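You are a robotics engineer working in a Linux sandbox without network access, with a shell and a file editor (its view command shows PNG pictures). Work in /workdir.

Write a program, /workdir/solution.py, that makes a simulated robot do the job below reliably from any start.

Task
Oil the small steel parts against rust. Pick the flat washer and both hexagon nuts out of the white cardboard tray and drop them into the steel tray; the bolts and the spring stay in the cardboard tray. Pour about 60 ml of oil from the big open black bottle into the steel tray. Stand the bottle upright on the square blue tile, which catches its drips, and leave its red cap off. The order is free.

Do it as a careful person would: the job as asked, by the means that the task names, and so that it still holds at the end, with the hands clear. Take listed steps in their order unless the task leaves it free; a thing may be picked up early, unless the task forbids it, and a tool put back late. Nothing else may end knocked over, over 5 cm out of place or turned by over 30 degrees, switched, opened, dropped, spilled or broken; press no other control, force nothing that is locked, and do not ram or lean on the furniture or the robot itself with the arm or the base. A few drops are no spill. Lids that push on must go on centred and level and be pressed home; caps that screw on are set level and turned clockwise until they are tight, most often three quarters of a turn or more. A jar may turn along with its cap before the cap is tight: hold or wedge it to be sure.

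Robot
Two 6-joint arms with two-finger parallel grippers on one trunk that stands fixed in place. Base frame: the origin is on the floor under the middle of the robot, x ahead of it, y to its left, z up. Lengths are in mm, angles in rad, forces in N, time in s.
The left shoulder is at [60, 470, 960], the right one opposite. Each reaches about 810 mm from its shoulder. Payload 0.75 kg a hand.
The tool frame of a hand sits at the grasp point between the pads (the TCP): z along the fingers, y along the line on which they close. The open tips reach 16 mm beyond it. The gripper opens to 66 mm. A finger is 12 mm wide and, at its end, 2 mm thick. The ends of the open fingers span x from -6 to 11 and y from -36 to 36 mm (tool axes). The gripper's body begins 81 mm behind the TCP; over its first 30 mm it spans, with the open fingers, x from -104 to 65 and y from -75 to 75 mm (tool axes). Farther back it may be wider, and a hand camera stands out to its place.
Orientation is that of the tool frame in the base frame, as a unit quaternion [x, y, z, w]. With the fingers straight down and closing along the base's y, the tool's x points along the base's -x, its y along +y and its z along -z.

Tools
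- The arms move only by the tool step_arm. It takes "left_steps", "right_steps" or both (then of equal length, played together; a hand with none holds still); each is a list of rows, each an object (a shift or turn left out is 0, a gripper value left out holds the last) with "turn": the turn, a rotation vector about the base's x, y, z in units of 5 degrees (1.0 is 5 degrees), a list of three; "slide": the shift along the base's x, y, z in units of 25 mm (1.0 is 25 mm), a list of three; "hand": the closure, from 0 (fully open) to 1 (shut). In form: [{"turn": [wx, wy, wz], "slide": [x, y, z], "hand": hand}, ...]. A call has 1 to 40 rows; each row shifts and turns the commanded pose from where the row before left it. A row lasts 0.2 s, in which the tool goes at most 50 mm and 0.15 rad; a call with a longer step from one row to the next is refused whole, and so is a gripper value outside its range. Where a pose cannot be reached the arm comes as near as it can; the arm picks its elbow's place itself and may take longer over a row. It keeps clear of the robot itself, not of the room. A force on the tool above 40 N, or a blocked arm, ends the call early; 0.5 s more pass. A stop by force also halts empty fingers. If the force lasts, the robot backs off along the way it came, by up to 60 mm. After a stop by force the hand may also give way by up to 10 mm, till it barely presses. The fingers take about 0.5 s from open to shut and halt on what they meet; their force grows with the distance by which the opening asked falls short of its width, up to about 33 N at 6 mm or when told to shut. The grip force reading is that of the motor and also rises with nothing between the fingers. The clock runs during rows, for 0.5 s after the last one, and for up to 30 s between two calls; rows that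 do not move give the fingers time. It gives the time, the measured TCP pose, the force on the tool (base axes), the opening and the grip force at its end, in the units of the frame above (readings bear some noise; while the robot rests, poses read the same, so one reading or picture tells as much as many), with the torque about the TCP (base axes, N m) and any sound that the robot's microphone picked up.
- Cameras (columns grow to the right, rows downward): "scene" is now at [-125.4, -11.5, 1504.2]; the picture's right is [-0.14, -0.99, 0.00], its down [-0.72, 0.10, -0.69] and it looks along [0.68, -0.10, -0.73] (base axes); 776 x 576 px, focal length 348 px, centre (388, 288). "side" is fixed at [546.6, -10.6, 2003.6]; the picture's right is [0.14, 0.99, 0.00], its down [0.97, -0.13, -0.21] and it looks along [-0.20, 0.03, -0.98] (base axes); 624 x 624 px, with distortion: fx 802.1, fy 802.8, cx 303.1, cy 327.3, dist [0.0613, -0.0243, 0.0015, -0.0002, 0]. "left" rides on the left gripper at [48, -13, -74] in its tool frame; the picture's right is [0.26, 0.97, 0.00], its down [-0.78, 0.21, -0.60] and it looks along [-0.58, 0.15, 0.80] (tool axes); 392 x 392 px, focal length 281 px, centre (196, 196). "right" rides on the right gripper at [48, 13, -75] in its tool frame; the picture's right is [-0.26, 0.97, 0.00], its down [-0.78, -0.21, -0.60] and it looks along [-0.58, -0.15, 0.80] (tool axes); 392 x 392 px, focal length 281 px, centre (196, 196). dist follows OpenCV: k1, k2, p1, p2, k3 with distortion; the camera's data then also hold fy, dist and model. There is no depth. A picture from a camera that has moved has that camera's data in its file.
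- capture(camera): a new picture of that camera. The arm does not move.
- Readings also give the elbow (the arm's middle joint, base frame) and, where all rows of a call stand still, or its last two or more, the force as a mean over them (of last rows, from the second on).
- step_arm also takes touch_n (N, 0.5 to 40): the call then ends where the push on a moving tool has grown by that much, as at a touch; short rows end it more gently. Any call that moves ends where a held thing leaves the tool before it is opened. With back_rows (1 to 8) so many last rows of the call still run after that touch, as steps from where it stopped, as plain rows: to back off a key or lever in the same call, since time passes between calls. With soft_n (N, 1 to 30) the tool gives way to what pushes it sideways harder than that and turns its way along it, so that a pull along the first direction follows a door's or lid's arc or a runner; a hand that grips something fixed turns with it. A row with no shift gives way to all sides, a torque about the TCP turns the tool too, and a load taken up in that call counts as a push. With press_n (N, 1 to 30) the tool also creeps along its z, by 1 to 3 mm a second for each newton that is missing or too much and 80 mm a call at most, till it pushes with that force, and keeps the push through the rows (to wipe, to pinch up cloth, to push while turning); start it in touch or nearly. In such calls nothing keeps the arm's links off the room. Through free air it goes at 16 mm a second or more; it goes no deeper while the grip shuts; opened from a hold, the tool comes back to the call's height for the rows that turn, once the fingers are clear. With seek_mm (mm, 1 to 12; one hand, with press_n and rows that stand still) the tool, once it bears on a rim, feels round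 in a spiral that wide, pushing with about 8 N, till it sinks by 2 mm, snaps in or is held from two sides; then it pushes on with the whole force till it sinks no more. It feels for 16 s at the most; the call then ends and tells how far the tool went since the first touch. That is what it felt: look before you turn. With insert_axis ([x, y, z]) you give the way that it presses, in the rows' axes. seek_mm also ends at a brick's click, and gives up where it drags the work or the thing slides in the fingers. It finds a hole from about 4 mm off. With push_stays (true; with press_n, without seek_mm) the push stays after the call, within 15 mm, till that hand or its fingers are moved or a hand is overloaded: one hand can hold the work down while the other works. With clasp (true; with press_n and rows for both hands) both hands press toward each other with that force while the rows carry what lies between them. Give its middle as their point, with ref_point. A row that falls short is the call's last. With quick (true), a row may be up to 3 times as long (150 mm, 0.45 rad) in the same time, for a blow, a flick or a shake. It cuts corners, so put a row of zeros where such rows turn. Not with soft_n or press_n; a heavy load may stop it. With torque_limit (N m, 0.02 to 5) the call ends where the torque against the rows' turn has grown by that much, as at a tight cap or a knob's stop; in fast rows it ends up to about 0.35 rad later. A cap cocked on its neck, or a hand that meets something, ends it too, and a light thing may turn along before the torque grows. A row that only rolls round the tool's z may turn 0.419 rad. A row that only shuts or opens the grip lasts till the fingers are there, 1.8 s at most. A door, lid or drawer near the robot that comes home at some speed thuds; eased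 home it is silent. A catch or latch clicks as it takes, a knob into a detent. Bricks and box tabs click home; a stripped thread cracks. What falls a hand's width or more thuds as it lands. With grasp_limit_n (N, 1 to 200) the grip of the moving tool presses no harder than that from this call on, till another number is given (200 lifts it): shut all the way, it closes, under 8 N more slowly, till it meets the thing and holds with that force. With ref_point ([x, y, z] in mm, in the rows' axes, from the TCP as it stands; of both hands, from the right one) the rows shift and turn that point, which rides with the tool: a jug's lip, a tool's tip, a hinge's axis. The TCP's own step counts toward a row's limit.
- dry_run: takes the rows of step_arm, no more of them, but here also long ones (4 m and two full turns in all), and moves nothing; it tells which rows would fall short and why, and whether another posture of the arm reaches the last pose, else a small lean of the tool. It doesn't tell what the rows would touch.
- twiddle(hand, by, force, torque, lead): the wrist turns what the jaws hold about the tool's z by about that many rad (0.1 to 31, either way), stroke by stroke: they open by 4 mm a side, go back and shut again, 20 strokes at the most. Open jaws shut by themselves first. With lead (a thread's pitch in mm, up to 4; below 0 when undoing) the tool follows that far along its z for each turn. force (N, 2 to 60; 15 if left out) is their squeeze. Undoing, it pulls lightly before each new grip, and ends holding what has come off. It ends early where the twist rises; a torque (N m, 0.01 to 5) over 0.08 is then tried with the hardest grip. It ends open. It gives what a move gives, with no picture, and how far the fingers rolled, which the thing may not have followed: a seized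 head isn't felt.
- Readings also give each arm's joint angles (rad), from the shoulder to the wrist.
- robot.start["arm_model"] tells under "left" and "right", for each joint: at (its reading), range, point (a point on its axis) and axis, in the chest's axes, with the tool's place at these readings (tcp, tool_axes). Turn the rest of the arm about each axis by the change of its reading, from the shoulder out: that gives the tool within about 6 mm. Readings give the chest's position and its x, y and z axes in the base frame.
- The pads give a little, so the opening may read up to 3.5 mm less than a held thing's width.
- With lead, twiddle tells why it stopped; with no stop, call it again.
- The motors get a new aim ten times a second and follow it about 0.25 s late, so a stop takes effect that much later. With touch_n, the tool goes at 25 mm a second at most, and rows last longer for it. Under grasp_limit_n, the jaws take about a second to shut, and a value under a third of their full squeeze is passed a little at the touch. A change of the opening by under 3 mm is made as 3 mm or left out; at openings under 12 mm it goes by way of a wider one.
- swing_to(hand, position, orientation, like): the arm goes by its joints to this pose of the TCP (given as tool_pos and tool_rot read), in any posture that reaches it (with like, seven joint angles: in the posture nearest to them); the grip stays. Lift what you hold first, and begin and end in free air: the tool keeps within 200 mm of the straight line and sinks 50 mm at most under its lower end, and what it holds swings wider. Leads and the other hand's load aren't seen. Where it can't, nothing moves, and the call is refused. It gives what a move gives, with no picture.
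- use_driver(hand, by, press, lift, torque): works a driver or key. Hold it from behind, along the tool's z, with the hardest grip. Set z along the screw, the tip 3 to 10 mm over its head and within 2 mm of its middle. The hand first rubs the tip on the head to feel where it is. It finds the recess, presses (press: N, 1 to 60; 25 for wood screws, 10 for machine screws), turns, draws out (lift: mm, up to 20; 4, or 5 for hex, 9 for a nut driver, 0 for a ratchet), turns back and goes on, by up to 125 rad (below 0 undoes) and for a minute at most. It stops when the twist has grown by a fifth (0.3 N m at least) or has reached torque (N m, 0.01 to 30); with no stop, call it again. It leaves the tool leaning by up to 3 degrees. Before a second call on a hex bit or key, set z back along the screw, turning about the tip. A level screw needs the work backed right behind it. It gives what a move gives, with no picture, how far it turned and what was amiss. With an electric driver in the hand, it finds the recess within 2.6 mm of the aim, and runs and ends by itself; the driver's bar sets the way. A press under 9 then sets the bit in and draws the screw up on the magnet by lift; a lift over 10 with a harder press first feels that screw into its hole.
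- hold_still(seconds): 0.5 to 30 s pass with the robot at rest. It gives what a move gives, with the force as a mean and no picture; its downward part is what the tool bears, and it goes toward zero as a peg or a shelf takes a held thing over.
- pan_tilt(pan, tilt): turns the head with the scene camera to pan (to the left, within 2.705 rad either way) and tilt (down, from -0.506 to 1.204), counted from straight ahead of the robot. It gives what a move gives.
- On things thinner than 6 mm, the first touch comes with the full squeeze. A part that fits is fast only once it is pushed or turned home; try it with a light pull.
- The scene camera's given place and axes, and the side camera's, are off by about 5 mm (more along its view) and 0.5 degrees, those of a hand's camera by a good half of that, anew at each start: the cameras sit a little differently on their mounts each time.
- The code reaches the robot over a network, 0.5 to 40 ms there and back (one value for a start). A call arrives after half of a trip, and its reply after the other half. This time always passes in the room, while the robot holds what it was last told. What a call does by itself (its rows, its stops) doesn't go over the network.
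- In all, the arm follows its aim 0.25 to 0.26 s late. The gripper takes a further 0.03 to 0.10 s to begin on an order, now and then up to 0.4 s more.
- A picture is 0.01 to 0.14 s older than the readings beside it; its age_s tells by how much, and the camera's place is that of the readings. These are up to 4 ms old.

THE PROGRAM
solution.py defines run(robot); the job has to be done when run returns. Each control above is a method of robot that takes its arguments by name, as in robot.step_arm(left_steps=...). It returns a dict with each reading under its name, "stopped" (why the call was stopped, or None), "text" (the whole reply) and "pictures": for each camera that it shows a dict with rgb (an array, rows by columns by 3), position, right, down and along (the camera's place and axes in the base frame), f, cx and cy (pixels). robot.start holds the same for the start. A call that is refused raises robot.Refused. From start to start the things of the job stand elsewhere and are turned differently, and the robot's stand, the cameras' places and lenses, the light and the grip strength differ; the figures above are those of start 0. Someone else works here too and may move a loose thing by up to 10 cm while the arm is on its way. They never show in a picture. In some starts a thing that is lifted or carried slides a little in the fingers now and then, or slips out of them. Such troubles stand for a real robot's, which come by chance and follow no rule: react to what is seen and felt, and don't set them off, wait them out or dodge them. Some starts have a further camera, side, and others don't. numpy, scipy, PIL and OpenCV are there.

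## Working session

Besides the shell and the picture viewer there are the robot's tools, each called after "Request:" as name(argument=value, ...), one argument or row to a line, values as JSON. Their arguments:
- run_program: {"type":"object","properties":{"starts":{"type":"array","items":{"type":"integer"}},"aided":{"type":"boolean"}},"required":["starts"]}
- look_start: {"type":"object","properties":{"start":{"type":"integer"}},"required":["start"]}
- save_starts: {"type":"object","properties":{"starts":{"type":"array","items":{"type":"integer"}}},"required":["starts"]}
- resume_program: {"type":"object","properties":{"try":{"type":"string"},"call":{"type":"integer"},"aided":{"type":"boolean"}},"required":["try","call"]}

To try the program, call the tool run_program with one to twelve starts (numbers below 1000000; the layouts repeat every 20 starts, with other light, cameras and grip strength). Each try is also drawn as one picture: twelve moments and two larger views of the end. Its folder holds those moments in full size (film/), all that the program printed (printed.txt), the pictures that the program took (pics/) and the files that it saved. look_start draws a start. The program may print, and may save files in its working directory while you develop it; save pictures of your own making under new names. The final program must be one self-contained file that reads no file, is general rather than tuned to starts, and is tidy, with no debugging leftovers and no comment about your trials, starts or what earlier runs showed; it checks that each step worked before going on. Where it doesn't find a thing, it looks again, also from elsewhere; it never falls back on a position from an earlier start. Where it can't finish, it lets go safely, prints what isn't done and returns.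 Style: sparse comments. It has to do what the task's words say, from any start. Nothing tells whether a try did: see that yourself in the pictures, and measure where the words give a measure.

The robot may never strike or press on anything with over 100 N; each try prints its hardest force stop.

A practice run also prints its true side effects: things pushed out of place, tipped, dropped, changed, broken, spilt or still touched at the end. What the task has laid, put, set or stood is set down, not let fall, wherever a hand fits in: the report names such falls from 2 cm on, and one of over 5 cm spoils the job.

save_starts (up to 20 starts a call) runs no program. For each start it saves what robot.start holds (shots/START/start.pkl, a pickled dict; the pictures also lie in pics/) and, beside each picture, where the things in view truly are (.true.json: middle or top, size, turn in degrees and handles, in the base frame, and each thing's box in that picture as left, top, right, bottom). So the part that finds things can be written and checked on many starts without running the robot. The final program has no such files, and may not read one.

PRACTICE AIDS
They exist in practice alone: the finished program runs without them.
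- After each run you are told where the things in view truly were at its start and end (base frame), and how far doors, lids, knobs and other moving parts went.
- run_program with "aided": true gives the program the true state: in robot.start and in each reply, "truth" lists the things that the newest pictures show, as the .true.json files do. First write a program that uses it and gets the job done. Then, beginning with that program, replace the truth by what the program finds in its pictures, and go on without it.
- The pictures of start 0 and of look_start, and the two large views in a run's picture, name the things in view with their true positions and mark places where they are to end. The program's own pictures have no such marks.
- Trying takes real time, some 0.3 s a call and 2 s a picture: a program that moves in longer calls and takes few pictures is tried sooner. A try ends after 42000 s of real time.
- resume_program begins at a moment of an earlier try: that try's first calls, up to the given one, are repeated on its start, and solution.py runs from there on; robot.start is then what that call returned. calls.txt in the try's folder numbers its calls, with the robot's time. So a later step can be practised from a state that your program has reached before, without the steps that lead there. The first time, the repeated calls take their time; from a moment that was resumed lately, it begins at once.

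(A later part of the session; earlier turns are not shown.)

View /workdir/v/side.png

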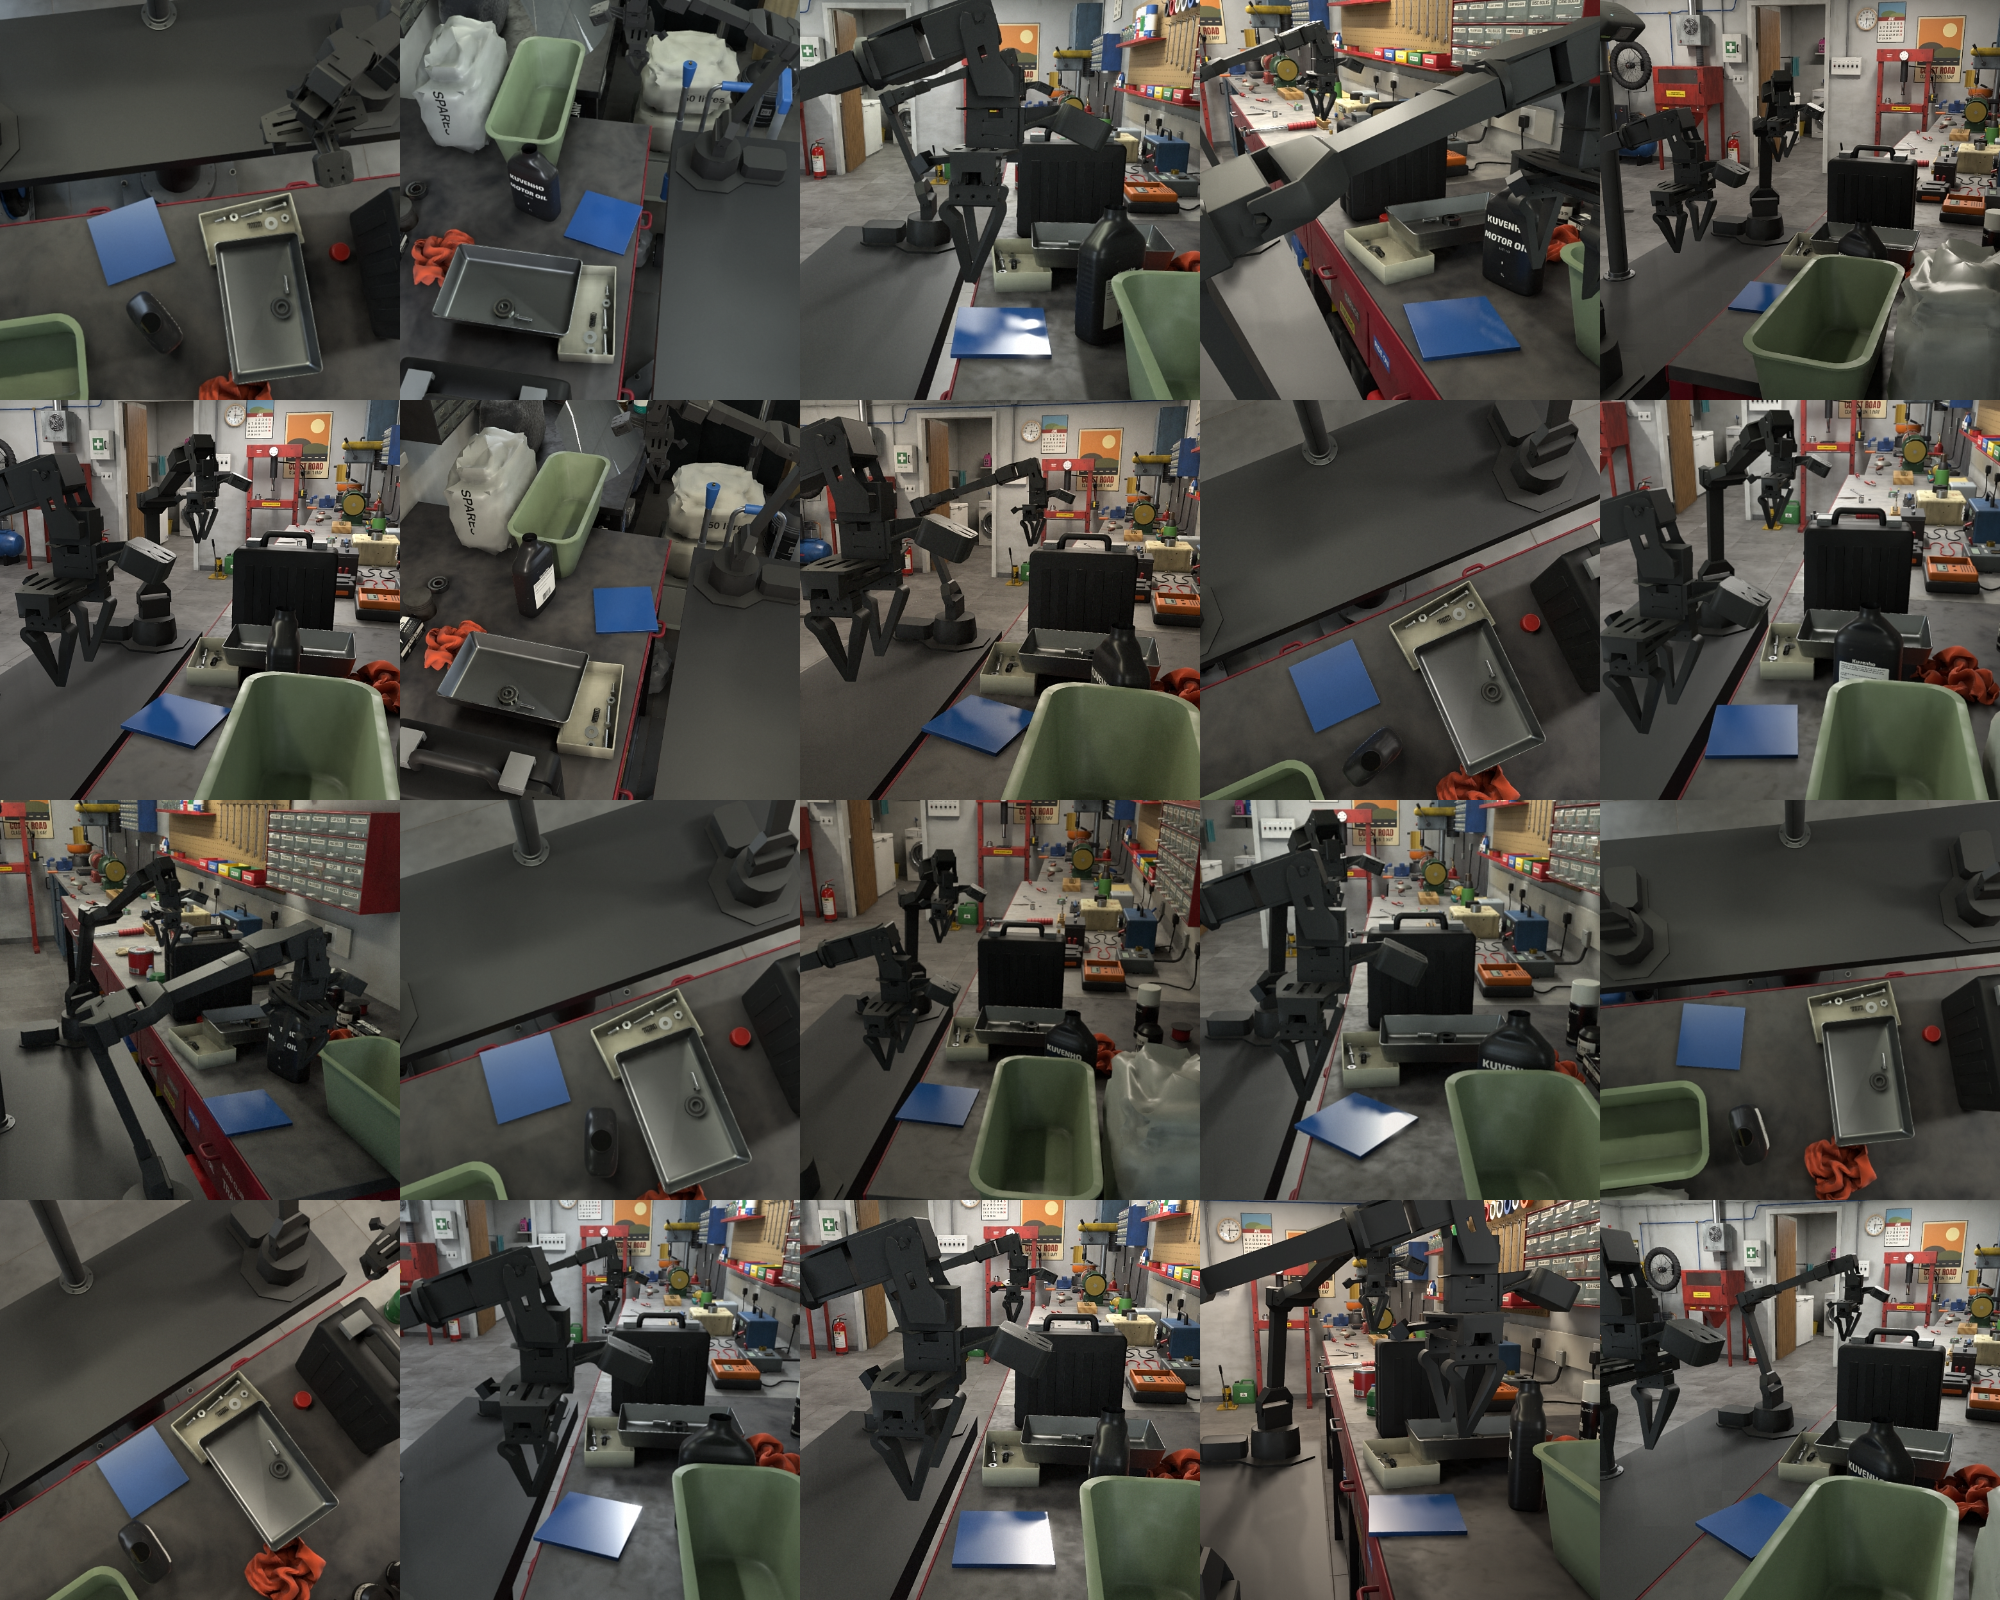

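```bash
cd /workdir; python3 -c "
import cv2,numpy as np
def crop(i,c,x0,y0,x1,y1,s):
    m=cv2.imread(f'shots/{i}/pics/000_{c}.png')[y0:y1,x0:x1]
    return cv2.resize(m,None,fx=s,fy=s,interpolation=cv2.INTER_CUBIC)
a=crop(3,'side',150,150,550,450,2.5)
b=crop(18,'side',150,200,550,500,2.5)
c=crop(1,'side',20,180,420,480,2.5)
d=crop(0,'side',150,290,550,590,2.5)
cv2.imwrite('v/z.png',np.vstack([np.hstack([a,b]),np.hstack([c,d])]))
ims=[cv2.imread(f'shots/{i}/pics/000_left.png') for i in [0,4,5,9,10,12,13,18]]
cv2.imwrite('v/l.png',np.vstack([np.hstack(ims[:4]),np.hstack(ims[4:])]))
"
```

```text
(no output)
```

View /workdir/v/z.png

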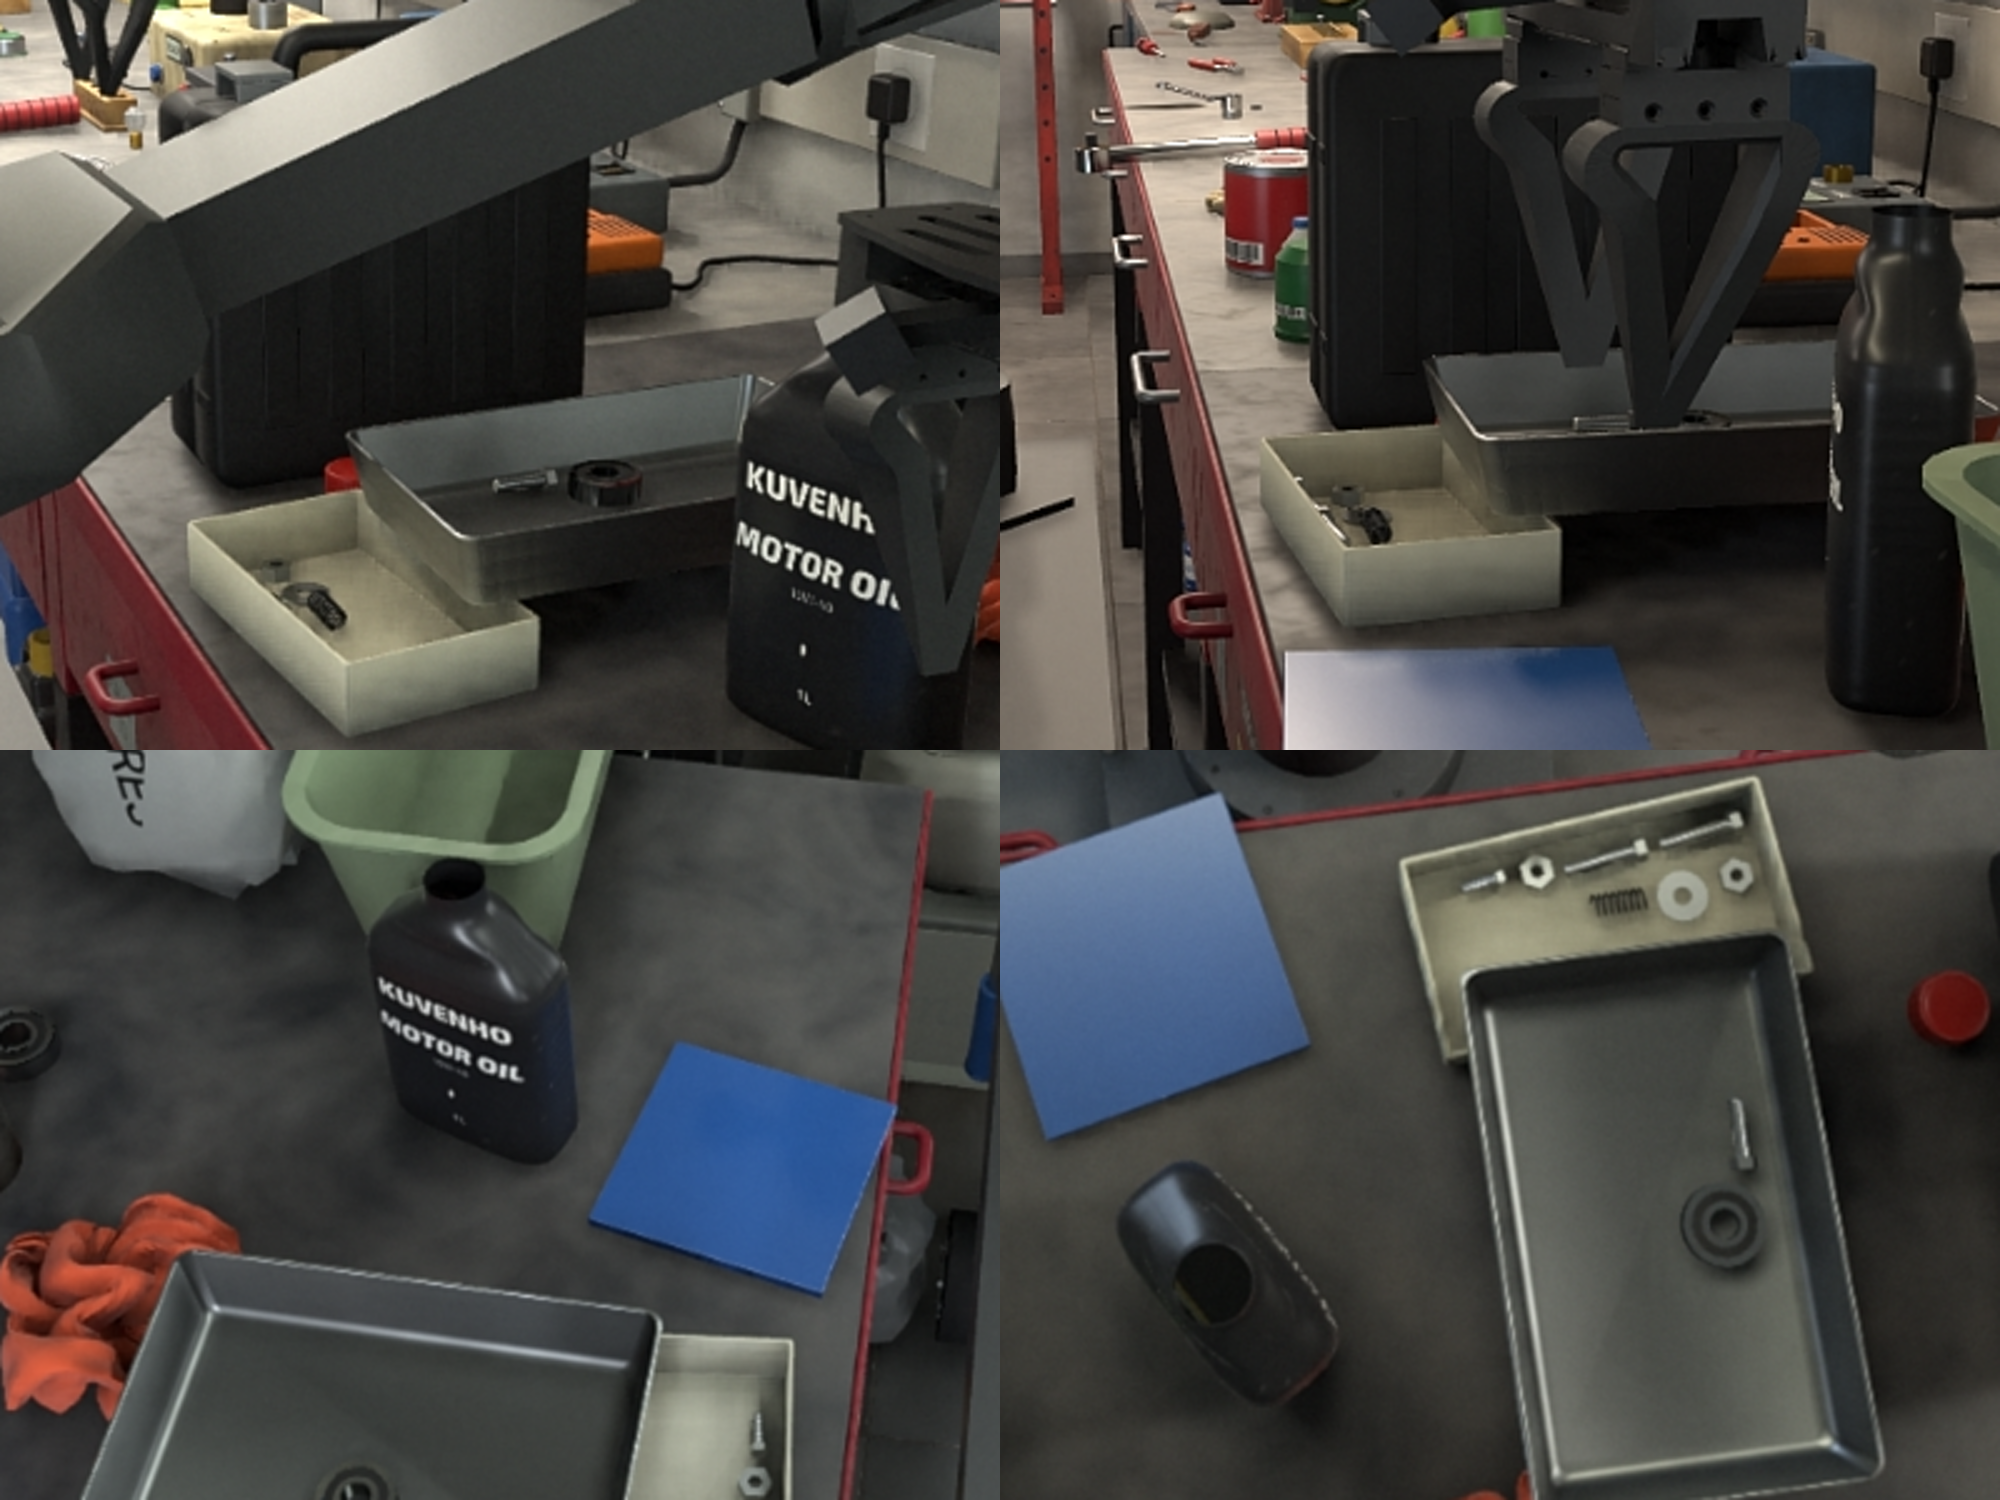

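View /workdir/v/l.png

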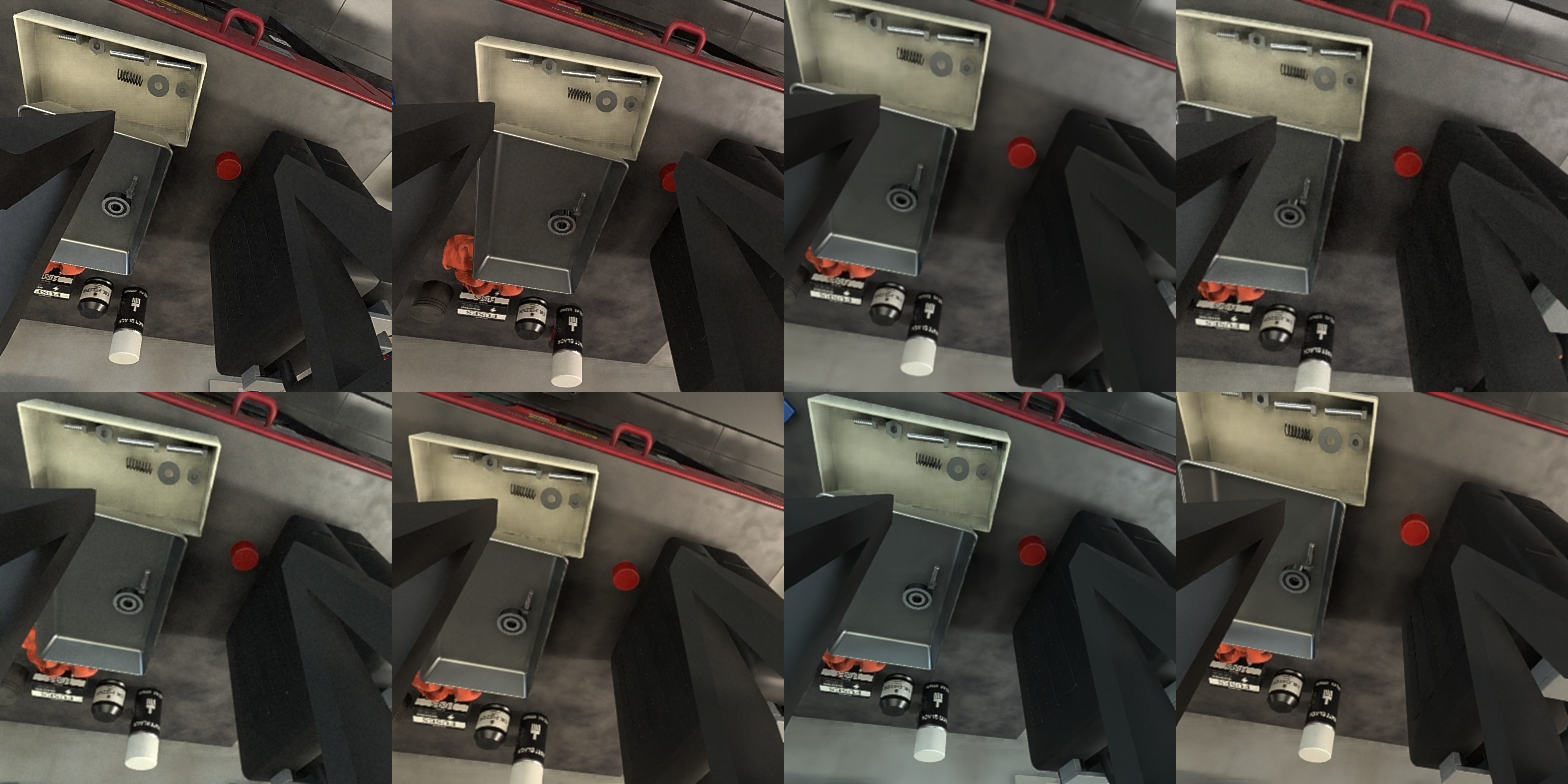

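```bash
cd /workdir; mkdir -p dev; cat > dev/xlib.py <<'E'
import pickle, time
import numpy as np, cv2
from scipy.spatial.transform import Rotation as Rot
np.set_printoptions(precision=1, suppress=True, linewidth=160)
LOG=[]
def down(yaw_deg):
    a=np.radians(yaw_deg)
    x=np.array([np.cos(a),np.sin(a),0.]); z=np.array([0,0,-1.])
    return np.column_stack([x,np.cross(z,x),z])
def rv(v): return Rot.from_rotvec(v).as_matrix()
class X:
    def __init__(s,robot):
        s.r=robot; s.last=robot.start
        s.cmd={h:s.pose(h) for h in('left','right')}
    def pose(s,h):
        return np.array(s.last[h+'_tool_pos'],float),Rot.from_quat(s.last[h+'_tool_rot']).as_matrix()
    def rows(s,h,dp,dr,hand=None,v=30,w=0.12,still=0):
        n=int(max(1,np.ceil(np.linalg.norm(dp)/v),np.ceil(np.linalg.norm(dr)/w)))
        row={'slide':list(np.array(dp,float)/n/25),'turn':list(np.degrees(np.array(dr,float))/n/5)}
        if hand is not None: row['hand']=hand
        return [dict(row) for _ in range(n)]+[{'slide':[0,0,0]} for _ in range(still)]
    def step(s,h,rows,tag='',**kw):
        for i in range(0,len(rows),40):
            s.last=s.r.step_arm(**{h+'_steps':rows[i:i+40]},**kw)
        s.note(h,tag)
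        return s.last
    def note(s,h,tag):
        p,R=s.pose(h); L=s.last
        print(f"{tag:10s} t={L['clock']:.1f} {h} p={p} F={np.array(L[h+'_force'])} T={L[h+'_torque']} w={L[h+'_gripper_width']} g={L[h+'_finger_force']} q={L[h+'_joint angles']} stop={L['stopped']}")
        LOG.append((tag,{k:v for k,v in L.items() if k!='pictures'}))
    def go(s,h,p,R=None,hand=None,tag='',v=30,w=0.12,still=0,**kw):
        p0,R0=s.pose(h)
        if R is None: R=R0
        dr=Rot.from_matrix(R@R0.T).as_rotvec()
        s.step(h,s.rows(h,np.array(p)-p0,dr,hand,v,w,still),tag,**kw)
        p1,R1=s.pose(h)
        print('      err',p1-np.array(p),np.degrees(Rot.from_matrix(R1@R.T).as_rotvec()))
    def cap(s,c,tag=''):
        r=s.r.capture(camera=c)
        LOG.append(('cap '+tag,r))
        return r['pictures'][c]
    def save(s):
        pickle.dump(LOG,open('log.pkl','wb'))
E
cat > dev/e1.py <<'E'
def run(robot):
    x=X(robot)
    print(robot.start.get('truth'))
    print([m for m in dir(robot) if not m.startswith('_')])
    h='left'
    x.step(h,[{'slide':[0,0,0]}],'zero')
    print(x.last['text']); print(x.last.keys(), x.last['pictures'].keys())
    x.step(h,[{'slide':[0,0,0]}],'zero')
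    x.step(h,[{'slide':[0,0,0]}],'zero')
    x.go(h,[200,300,1200],down(135),tag='mid')
    x.step(h,[{'slide':[0,0,0]}],'zero')
    x.step(h,[{'slide':[0,0,0]}],'zero')
    x.go(h,[300,100,1150],down(90),tag='over')
    r=robot.capture(camera='left'); print(r['text'],r.keys())
    x.cap('left'); 
    x.go(h,[310,100,1080],down(90),tag='over')
    x.cap('left')
    x.go(h,[310,100,1020],down(90),tag='over')
    x.cap('left')
    for i in range(4):
        x.step(h,[{'slide':[1/25,0,0]}],'+1x')
    for i in range(4):
        x.step(h,[{'slide':[-1/25,0,0]}],'-1x')
    for i in range(4):
        x.step(h,[{'slide':[0,0,1/25]}],'+1z')
    for i in range(4):
        x.step(h,[{'slide':[0,0,-1/25]}],'-1z')
    x.cap('left')
    x.step(h,[{'hand':0.5}],'half'); x.cap('left')
    x.step(h,[{'hand':0.7}],'0.7'); x.cap('left')
    x.step(h,[{'hand':1}],'shut'); x.cap('left')
    x.cap('scene')
    x.save()
E
cat dev/xlib.py dev/e1.py > solution.py
```

```text
(no output)
```

Request:
run_program(
  starts=[1],
  aided=true,
)

```text
start 1: the program ran to its end; ended at 25 s after 37 calls; force stops 0; side effects: none; picture: runs/002_start1/film.png
truly, at the start (base frame, mm): M10 washer middle [320.0, 129.0, 915.0], turned -83.0 degrees; steel parts tray middle [490.0, 80.0, 973.0], turned 180.0 degrees; M10 nut middle [297.0, 51.0, 918.0], turned -85.0 degrees; M10 nut middle [313.0, 159.0, 918.0], turned -86.0 degrees; motor oil bottle middle [500.0, -184.0, 1021.0], turned 161.0 degrees; wall tile middle [332.0, -167.0, 914.0], turned 168.0 degrees; front catch of the bit case middle [367.0, 338.0, 1166.0], turned to -0.0 degrees (shut 0.0, open 80.0); bit case middle [450.0, 374.0, 1052.0], turned -90.0 degrees; oil filter middle [350.0, 590.0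, 945.0], turned -180.0 degrees; bit case lid middle [450.0, 309.0, 1033.0], turned to -0.0 degrees (shut 0.0, open 88.0); rear catch of the bit case middle [533.0, 338.0, 1166.0], turned to -0.0 degrees (shut 0.0, open 80.0); planter trough middle [548.0, -470.0, 985.0], turned -90.0 degrees; threadlock bottle middle [350.0, 700.0, 945.0], turned -180.0 degrees; lid middle [400.0, 260.0, 921.0], turned -180.0 degrees; brake pad middle [470.0, 647.0, 915.0], turned -180.0 degrees; M8 x 40 bolt middle [287.0, 143.0, 921.0], turned -80.0 degrees
truly, at the end (base frame, mm): M10 washer middle [320.0, 129.0, 915.0], turned -83.0 degrees; steel parts tray middle [490.0, 80.0, 973.0], turned 180.0 degrees; M10 nut middle [297.0, 51.0, 918.0], turned -85.0 degrees; M10 nut middle [313.0, 159.0, 918.0], turned -86.0 degrees; motor oil bottle middle [500.0, -184.0, 1021.0], turned 161.0 degrees; wall tile middle [332.0, -167.0, 914.0], turned 168.0 degrees; M8 x 40 bolt middle [295.0, 89.0, 921.0], turned -80.0 degrees; 30 mm spring middle [319.0, 93.0, 921.0], turned -88.0 degrees; cardboard parts tray middle [330.0, 80.0, 930.0], turned -84.0 degrees; M8 x 40 bolt middle [287.0, 143.0, 921.0], turned -80.0 degrees; M6 x 20 bolt middle [299.0, 20.0, 920.0], turned -81.0 degrees; M8 x 30 bolt middle [453.0, 129.0, 962.0], turned 177.0 degrees; 42 mm ball bearing middle [497.0, 113.0, 961.0], turned 177.0 degrees; lid middle [400.0, 260.0, 921.0], turned -180.0 degrees; bit case lid middle [450.0, 309.0, 1033.0], turned to -0.0 degrees (shut 0.0, open 88.0); front catch of the bit case middle [367.0, 338.0, 1166.0], turned to -0.0 degrees (shut 0.0, open 80.0)
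truly, parts that move: front catch of the bit case turns from 0 (shut) to 80 (open) degrees: -0 at the start, -0 to -0 on the way, -0 at the end; bit case lid turns from 0 (shut) to 88 (open) degrees: -0 at the start, -0 to -0 on the way, -0 at the end; rear catch of the bit case turns from 0 (shut) to 80 (open) degrees: -0 at the start, -0 to -0 on the way, -0 at the end
q=[0.97, 0.295, 0.0, 1.307, 0.0, 1.534, -0.604] stop=None
-1x        t=13.6 left p=[ 311.3  102.8 1020.3] F=[  7.1 -10.7   2. ] T=[0.13, 0.23, 0.04] w=66.0 g=0.1 q=[0.97, 0.295, 0.0, 1.307, 0.0, 1.534, -0.604] stop=None
-1x        t=14.4 left p=[ 311.3  102.9 1020.3] F=[  7.3 -10.1   2.5] T=[0.14, 0.19, -0.01] w=66.0 g=0.2 q=[0.97, 0.295, 0.0, 1.307, 0.0, 1.534, -0.604] stop=None
-1x        t=15.1 left p=[ 311.3  102.9 1020.3] F=[  8.1 -10.4   1.6] T=[0.18, 0.22, -0.01] w=66.0 g=0.1 q=[0.97, 0.295, 0.0, 1.307, 0.0, 1.534, -0.604] stop=None
-1x        t=15.8 left p=[ 310.8  102.6 1019.3] F=[ 12.  -15.4   6. ] T=[0.18, 0.21, -0.05] w=66.0 g=0.1 q=[0.972, 0.295, 0.0, 1.311, 0.0, 1.531, -0.604] stop=None
+1z        t=16.6 left p=[ 310.1  102.4 1019. ] F=[  8.7 -11.   -0.2] T=[-0.1, 0.04, -0.06] w=66.0 g=0.0 q=[0.974, 0.295, 0.0, 1.312, 0.0, 1.531, -0.602] stop=None
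+1z        t=17.3 left p=[ 309.7  102.5 1019. ] F=[ 4.7 -5.6 -3.3] T=[-0.3, -0.1, -0.03] w=66.0 g=0.1 q=[0.974, 0.295, 0.0, 1.312, 0.0, 1.532, -0.602] stop=None
+1z        t=18.0 left p=[ 309.3  103.  1019. ] F=[ 4.1 -4.3 -4.9] T=[-0.31, -0.09, -0.01] w=66.0 g=0.0 q=[0.974, 0.295, 0.0, 1.312, 0.0, 1.536, -0.602] stop=None
+1z        t=18.8 left p=[ 308.9  102.8 1019.8] F=[-0.6  2.2 -8.3] T=[-0.36, -0.09, -0.04] w=66.0 g=0.1 q=[0.976, 0.295, 0.0, 1.309, 0.0, 1.541, -0.6] stop=None
-1z        t=19.5 left p=[ 308.9  102.8 1019.8] F=[-1.   1.6 -8.9] T=[-0.34, -0.12, -0.09] w=66.0 g=0.0 q=[0.976, 0.295, 0.0, 1.309, 0.0, 1.541, -0.6] stop=None
-1z        t=20.2 left p=[ 308.9  102.8 1019.9] F=[ 1.2 -0.5 -5.2] T=[0.02, 0.05, -0.06] w=66.0 g=0.0 q=[0.976, 0.295, 0.0, 1.309, 0.0, 1.541, -0.6] stop=None
-1z        t=21.0 left p=[ 309.3  102.4 1019.8] F=[ 11.3 -15.2   4.5] T=[0.22, 0.23, -0.05] w=66.0 g=0.1 q=[0.976, 0.295, 0.0, 1.309, 0.0, 1.536, -0.6] stop=None
-1z        t=21.7 left p=[ 309.4  102.2 1019.8] F=[ 11.  -16.    5.1] T=[0.24, 0.28, -0.02] w=66.0 g=0.1 q=[0.976, 0.295, 0.0, 1.309, 0.0, 1.534, -0.6] stop=None
half       t=22.7 left p=[ 309.6  101.9 1018.5] F=[ 12.3 -16.8   5.3] T=[0.25, 0.26, -0.05] w=33.0 g=0.1 q=[0.977, 0.295, 0.0, 1.314, -0.003, 1.529, -0.599] stop=None
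0.7        t=23.6 left p=[ 309.4  102.1 1018.5] F=[ 6.7 -9.6 -0.8] T=[-0.23, -0.22, -0.02] w=20.0 g=0.0 q=[0.977, 0.295, 0.0, 1.314, -0.003, 1.531, -0.599] stop=None
shut       t=24.6 left p=[ 309.3  101.9 1019.1] F=[ 10.9 -16.1   4.9] T=[0.27, 0.2, 0.0] w=0.0 g=18.0 q=[0.977, 0.293, 0.0, 1.316, -0.003, 1.527, -0.599] stop=None
```

```bash
cd /workdir/runs/002_start1; ls . pics film | head -60; cut -c1-260 printed.txt | head -60; head -5 calls.txt | cut -c1-300
```

```text
.:
calls.txt
film
film.png
log.pkl
pics
printed.txt
solution.py

film:
00_0s.png
01_6s.png
02_6s.png
03_11s.png
04_11s.png
05_16s.png
06_16s.png
07_21s.png
08_21s.png
09_25s.png
10_25s.png
11_25s.png

pics:
000_left.json
000_left.png
000_right.json
000_right.png
000_scene.json
000_scene.png
000_side.json
000_side.png
009_left.json
009_left.png
010_left.json
010_left.png
012_left.json
012_left.png
014_left.json
014_left.png
034_left.json
034_left.png
036_left.json
036_left.png
038_left.json
038_left.png
040_left.json
040_left.png
041_scene.json
041_scene.png
[{'name': 'M10 washer', 'centre': [320.0, 129.0, 915.0], 'size': [28.0, 28.0, 2.0], 'yaw': -83.0, 'tilt': 0, 'foot_top_z': [914.0, 916.0]}, {'name': 'steel parts tray', 'centre': [490.0, 80.0, 973.0], 'size': [270.0, 170.0, 45.0], 'yaw': 180.0, 'tilt': 0, 'foo
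['Refused', 'start']
zero       t=0.8 left p=[ 300.   470.2 1157.5] F=[-0.9 -1.2 -1.5] T=[0.14, -0.31, 0.05] w=66.0 g=0.2 q=[-0.002, -0.337, 0.0, 1.587, 0.002, 1.901, -0.002] stop=None
clock: 0.8
left_tool_pos: [300.0, 470.2, 1157.5]
left_tool_rot: [0.0, 1.0, -0.001, -0.004]
left_force: [-0.9, -1.2, -1.5]
left_mean force: [-0.28, -0.95, -0.91]
left_torque: [0.14, -0.31, 0.05]
left_gripper_width: 66.0
left_finger_force: 0.2
left_joint angles: [-0.002, -0.337, 0.0, 1.587, 0.002, 1.901, -0.002]
left_elbow: [17.0, 470.0, 1263.1]
right_tool_pos: [300.2, -470.4, 1157.1]
right_tool_rot: [0.002, 1.0, 0.0, -0.005]
right_force: [-1.1, -1.2, -1.6]
right_mean force: [-0.93, -1.11, -1.05]
right_torque: [0.12, -0.32, 0.1]
right_gripper_width: 66.0
right_finger_force: 0.0
right_joint angles: [0.0, -0.335, 0.0, 1.588, 0.0, 1.901, 0.003]
right_elbow: [17.0, -470.0, 1262.9]
left joints allow a turn about the tool's z of: [2.967, -2.967]
chest position: [0.1, -0.1, 960.0]
chest axes: [[1.0, 0.0, 0.0], [0.0, 1.0, 0.0], [0.0, 0.0, 1.0]]
head pan, tilt: [-0.215, 0.761]
dict_keys(['stopped', 'text', 'clock', 'left_tool_pos', 'left_tool_rot', 'left_force', 'left_mean force', 'left_torque', 'left_gripper_width', 'left_finger_force', 'left_joint angles', 'left_elbow', 'right_tool_pos', 'right_tool_rot', 'right_force', 'right_mea
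zero       t=1.5 left p=[ 300.   470.2 1157.5] F=[-0.3 -1.1 -2.1] T=[0.11, -0.32, 0.06] w=66.0 g=0.1 q=[-0.002, -0.337, 0.0, 1.587, 0.002, 1.901, -0.002] stop=None
zero       t=2.2 left p=[ 300.   470.2 1157.5] F=[-0.5 -1.7 -1.6] T=[0.11, -0.29, 0.06] w=66.0 g=0.0 q=[-0.002, -0.337, 0.0, 1.587, 0.002, 1.901, -0.002] stop=None
mid        t=4.2 left p=[ 198.9  301.1 1197.6] F=[ -4.3   8.2 -13.1] T=[-0.27, -0.12, -0.09] w=66.0 g=0.1 q=[0.885, -0.356, 0.0, 1.459, -0.003, 2.04, 0.105] stop=None
      err [-1.1  1.1 -2.4] [ 0.2 -0.2  0.4]
zero       t=4.9 left p=[ 198.2  299.8 1197.8] F=[-3.1  4.  -7.6] T=[0.11, 0.0, 0.04] w=66.0 g=0.1 q=[0.892, -0.354, 0.0, 1.457, -0.003, 2.04, 0.106] stop=None
zero       t=5.6 left p=[ 198.2  299.8 1197.8] F=[-2.3  5.3 -6.8] T=[0.09, 0.02, 0.01] w=66.0 g=0.1 q=[0.892, -0.354, 0.0, 1.457, -0.003, 2.04, 0.106] stop=None
over       t=7.8 left p=[ 301.9  101.5 1150.6] F=[-12.5  19.2 -17. ] T=[-0.24, -0.11, 0.0] w=66.0 g=0.1 q=[0.986, 0.428, 0.0, 0.649, 0.009, 2.075, -0.572] stop=None
      err [1.9 1.5 0.6] [0.2 0.7 0.5]
taken dict_keys(['stopped', 'text', 'taken', 'truth', 'pictures'])
over       t=9.0 left p=[ 311.    95.4 1068.5] F=[ 12.1 -20.1   7.9] T=[0.13, 0.21, 0.05] w=66.0 g=0.2 q=[0.979, 0.356, 0.0, 1.056, 0.003, 1.759, -0.595] stop=None
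      err [  1.   -4.6 -11.5] [ 1.2  1.1 -0.2]
over       t=9.9 left p=[ 309.6  102.1 1020.9] F=[ 11.4 -17.3   4.6] T=[0.17, 0.18, 0.03] w=66.0 g=0.0 q=[0.974, 0.297, 0.0, 1.302, 0.0, 1.541, -0.6] stop=None
      err [-0.4  2.1  0.9] [ 0.   0.  -0.2]
+1x        t=10.7 left p=[ 309.8  102.2 1020.4] F=[  9.6 -16.4   4.5] T=[0.21, 0.26, 0.02] w=66.0 g=0.1 q=[0.974, 0.295, 0.0, 1.307, 0.0, 1.536, -0.6] stop=None
+1x        t=11.4 left p=[ 310.3  102.  1020.4] F=[  8.1 -13.1   3.2] T=[0.21, 0.25, 0.03] w=66.0 g=0.1 q=[0.974, 0.295, 0.0, 1.307, 0.0, 1.534, -0.602] stop=None
+1x        t=12.2 left p=[ 311.3  102.8 1020.3] F=[ 1.8 -5.9 -0.9] T=[0.07, 0.17, -0.01] w=66.0 g=0.0 q=[0.97, 0.295, 0.0, 1.307, 0.0, 1.534, -0.604] stop=None
+1x        t=12.9 left p=[ 311.3  102.8 1020.3] F=[ 2.9 -6.1 -2. ] T=[0.1, 0.13, 0.04] w=66.0 g=0.1 q=[0.97, 0.295, 0.0, 1.307, 0.0, 1.534, -0.604] stop=None
-1x        t=13.6 left p=[ 311.3  102.8 1020.3] F=[  7.1 -10.7   2. ] T=[0.13, 0.23, 0.04] w=66.0 g=0.1 q=[0.97, 0.295, 0.0, 1.307, 0.0, 1.534, -0.604] stop=None
-1x        t=14.4 left p=[ 311.3  102.9 1020.3] F=[  7.3 -10.1   2.5] T=[0.14, 0.19, -0.01] w=66.0 g=0.2 q=[0.97, 0.295, 0.0, 1.307, 0.0, 1.534, -0.604] stop=None
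-1x        t=15.1 left p=[ 311.3  102.9 1020.3] F=[  8.1 -10.4   1.6] T=[0.18, 0.22, -0.01] w=66.0 g=0.1 q=[0.97, 0.295, 0.0, 1.307, 0.0, 1.534, -0.604] stop=None
-1x        t=15.8 left p=[ 310.8  102.6 1019.3] F=[ 12.  -15.4   6. ] T=[0.18, 0.21, -0.05] w=66.0 g=0.1 q=[0.972, 0.295, 0.0, 1.311, 0.0, 1.531, -0.604] stop=None
+1z        t=16.6 left p=[ 310.1  102.4 1019. ] F=[  8.7 -11.   -0.2] T=[-0.1, 0.04, -0.06] w=66.0 g=0.0 q=[0.974, 0.295, 0.0, 1.312, 0.0, 1.531, -0.602] stop=None
+1z        t=17.3 left p=[ 309.7  102.5 1019. ] F=[ 4.7 -5.6 -3.3] T=[-0.3, -0.1, -0.03] w=66.0 g=0.1 q=[0.974, 0.295, 0.0, 1.312, 0.0, 1.532, -0.602] stop=None
+1z        t=18.0 left p=[ 309.3  103.  1019. ] F=[ 4.1 -4.3 -4.9] T=[-0.31, -0.09, -0.01] w=66.0 g=0.0 q=[0.974, 0.295, 0.0, 1.312, 0.0, 1.536, -0.602] stop=None
+1z        t=18.8 left p=[ 308.9  102.8 1019.8] F=[-0.6  2.2 -8.3] T=[-0.36, -0.09, -0.04] w=66.0 g=0.1 q=[0.976, 0.295, 0.0, 1.309, 0.0, 1.541, -0.6] stop=None
-1z        t=19.5 left p=[ 308.9  102.8 1019.8] F=[-1.   1.6 -8.9] T=[-0.34, -0.12, -0.09] w=66.0 g=0.0 q=[0.976, 0.295, 0.0, 1.309, 0.0, 1.541, -0.6] stop=None
-1z        t=20.2 left p=[ 308.9  102.8 1019.9] F=[ 1.2 -0.5 -5.2] T=[0.02, 0.05, -0.06] w=66.0 g=0.0 q=[0.976, 0.295, 0.0, 1.309, 0.0, 1.541, -0.6] stop=None
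-1z        t=21.0 left p=[ 309.3  102.4 1019.8] F=[ 11.3 -15.2   4.5] T=[0.22, 0.23, -0.05] w=66.0 g=0.1 q=[0.976, 0.295, 0.0, 1.309, 0.0, 1.536, -0.6] stop=None
-1z        t=21.7 left p=[ 309.4  102.2 1019.8] F=[ 11.  -16.    5.1] T=[0.24, 0.28, -0.02] w=66.0 g=0.1 q=[0.976, 0.295, 0.0, 1.309, 0.0, 1.534, -0.6] stop=None
half       t=22.7 left p=[ 309.6  101.9 1018.5] F=[ 12.3 -16.8   5.3] T=[0.25, 0.26, -0.05] w=33.0 g=0.1 q=[0.977, 0.295, 0.0, 1.314, -0.003, 1.529, -0.599] stop=None
0.7        t=23.6 left p=[ 309.4  102.1 1018.5] F=[ 6.7 -9.6 -0.8] T=[-0.23, -0.22, -0.02] w=20.0 g=0.0 q=[0.977, 0.295, 0.0, 1.314, -0.003, 1.531, -0.599] stop=None
shut       t=24.6 left p=[ 309.3  101.9 1019.1] F=[ 10.9 -16.1   4.9] T=[0.27, 0.2, 0.0] w=0.0 g=18.0 q=[0.977, 0.293, 0.0, 1.316, -0.003, 1.527, -0.599] stop=None
1 0.8 s step_arm
2 1.5 s step_arm
3 2.2 s step_arm
4 4.2 s step_arm
5 4.9 s step_arm
```

```bash
cd /workdir; cat > dev/mont.py <<'E'
import sys,cv2,numpy as np
# usage: mont.py out cols scale files...
out,cols,s=sys.argv[1],int(sys.argv[2]),float(sys.argv[3])
ims=[]
for f in sys.argv[4:]:
    m=cv2.imread(f); m=cv2.resize(m,None,fx=s,fy=s,interpolation=cv2.INTER_CUBIC if s>1 else cv2.INTER_AREA)
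    cv2.putText(m,f.split('/')[-1][:-4],(3,14),0,0.5,(0,255,255),1)
    ims.append(m)
H=max(m.shape[0] for m in ims);W=max(m.shape[1] for m in ims)
rows=(len(ims)+cols-1)//cols
o=np.zeros((rows*H,cols*W,3),np.uint8)
for i,m in enumerate(ims): o[i//cols*H:i//cols*H+m.shape[0],i%cols*W:i%cols*W+m.shape[1]]=m
cv2.imwrite(out,o)
E
cd runs/002_start1/pics; python3 /workdir/dev/mont.py /workdir/v/m.png 3 1.5 010_left.png 012_left.png 014_left.png 036_left.png 038_left.png 040_left.png; cat 040_left.json
```

```text
{"position": [296.0, 149.8, 1092.6], "right": [0.968, 0.251, 0.006], "down": [0.1972, -0.775, 0.6004], "along": [0.1554, -0.58, -0.7997], "f": 281.3, "cx": 196.0, "cy": 196.0, "age_s": 0.023}
```

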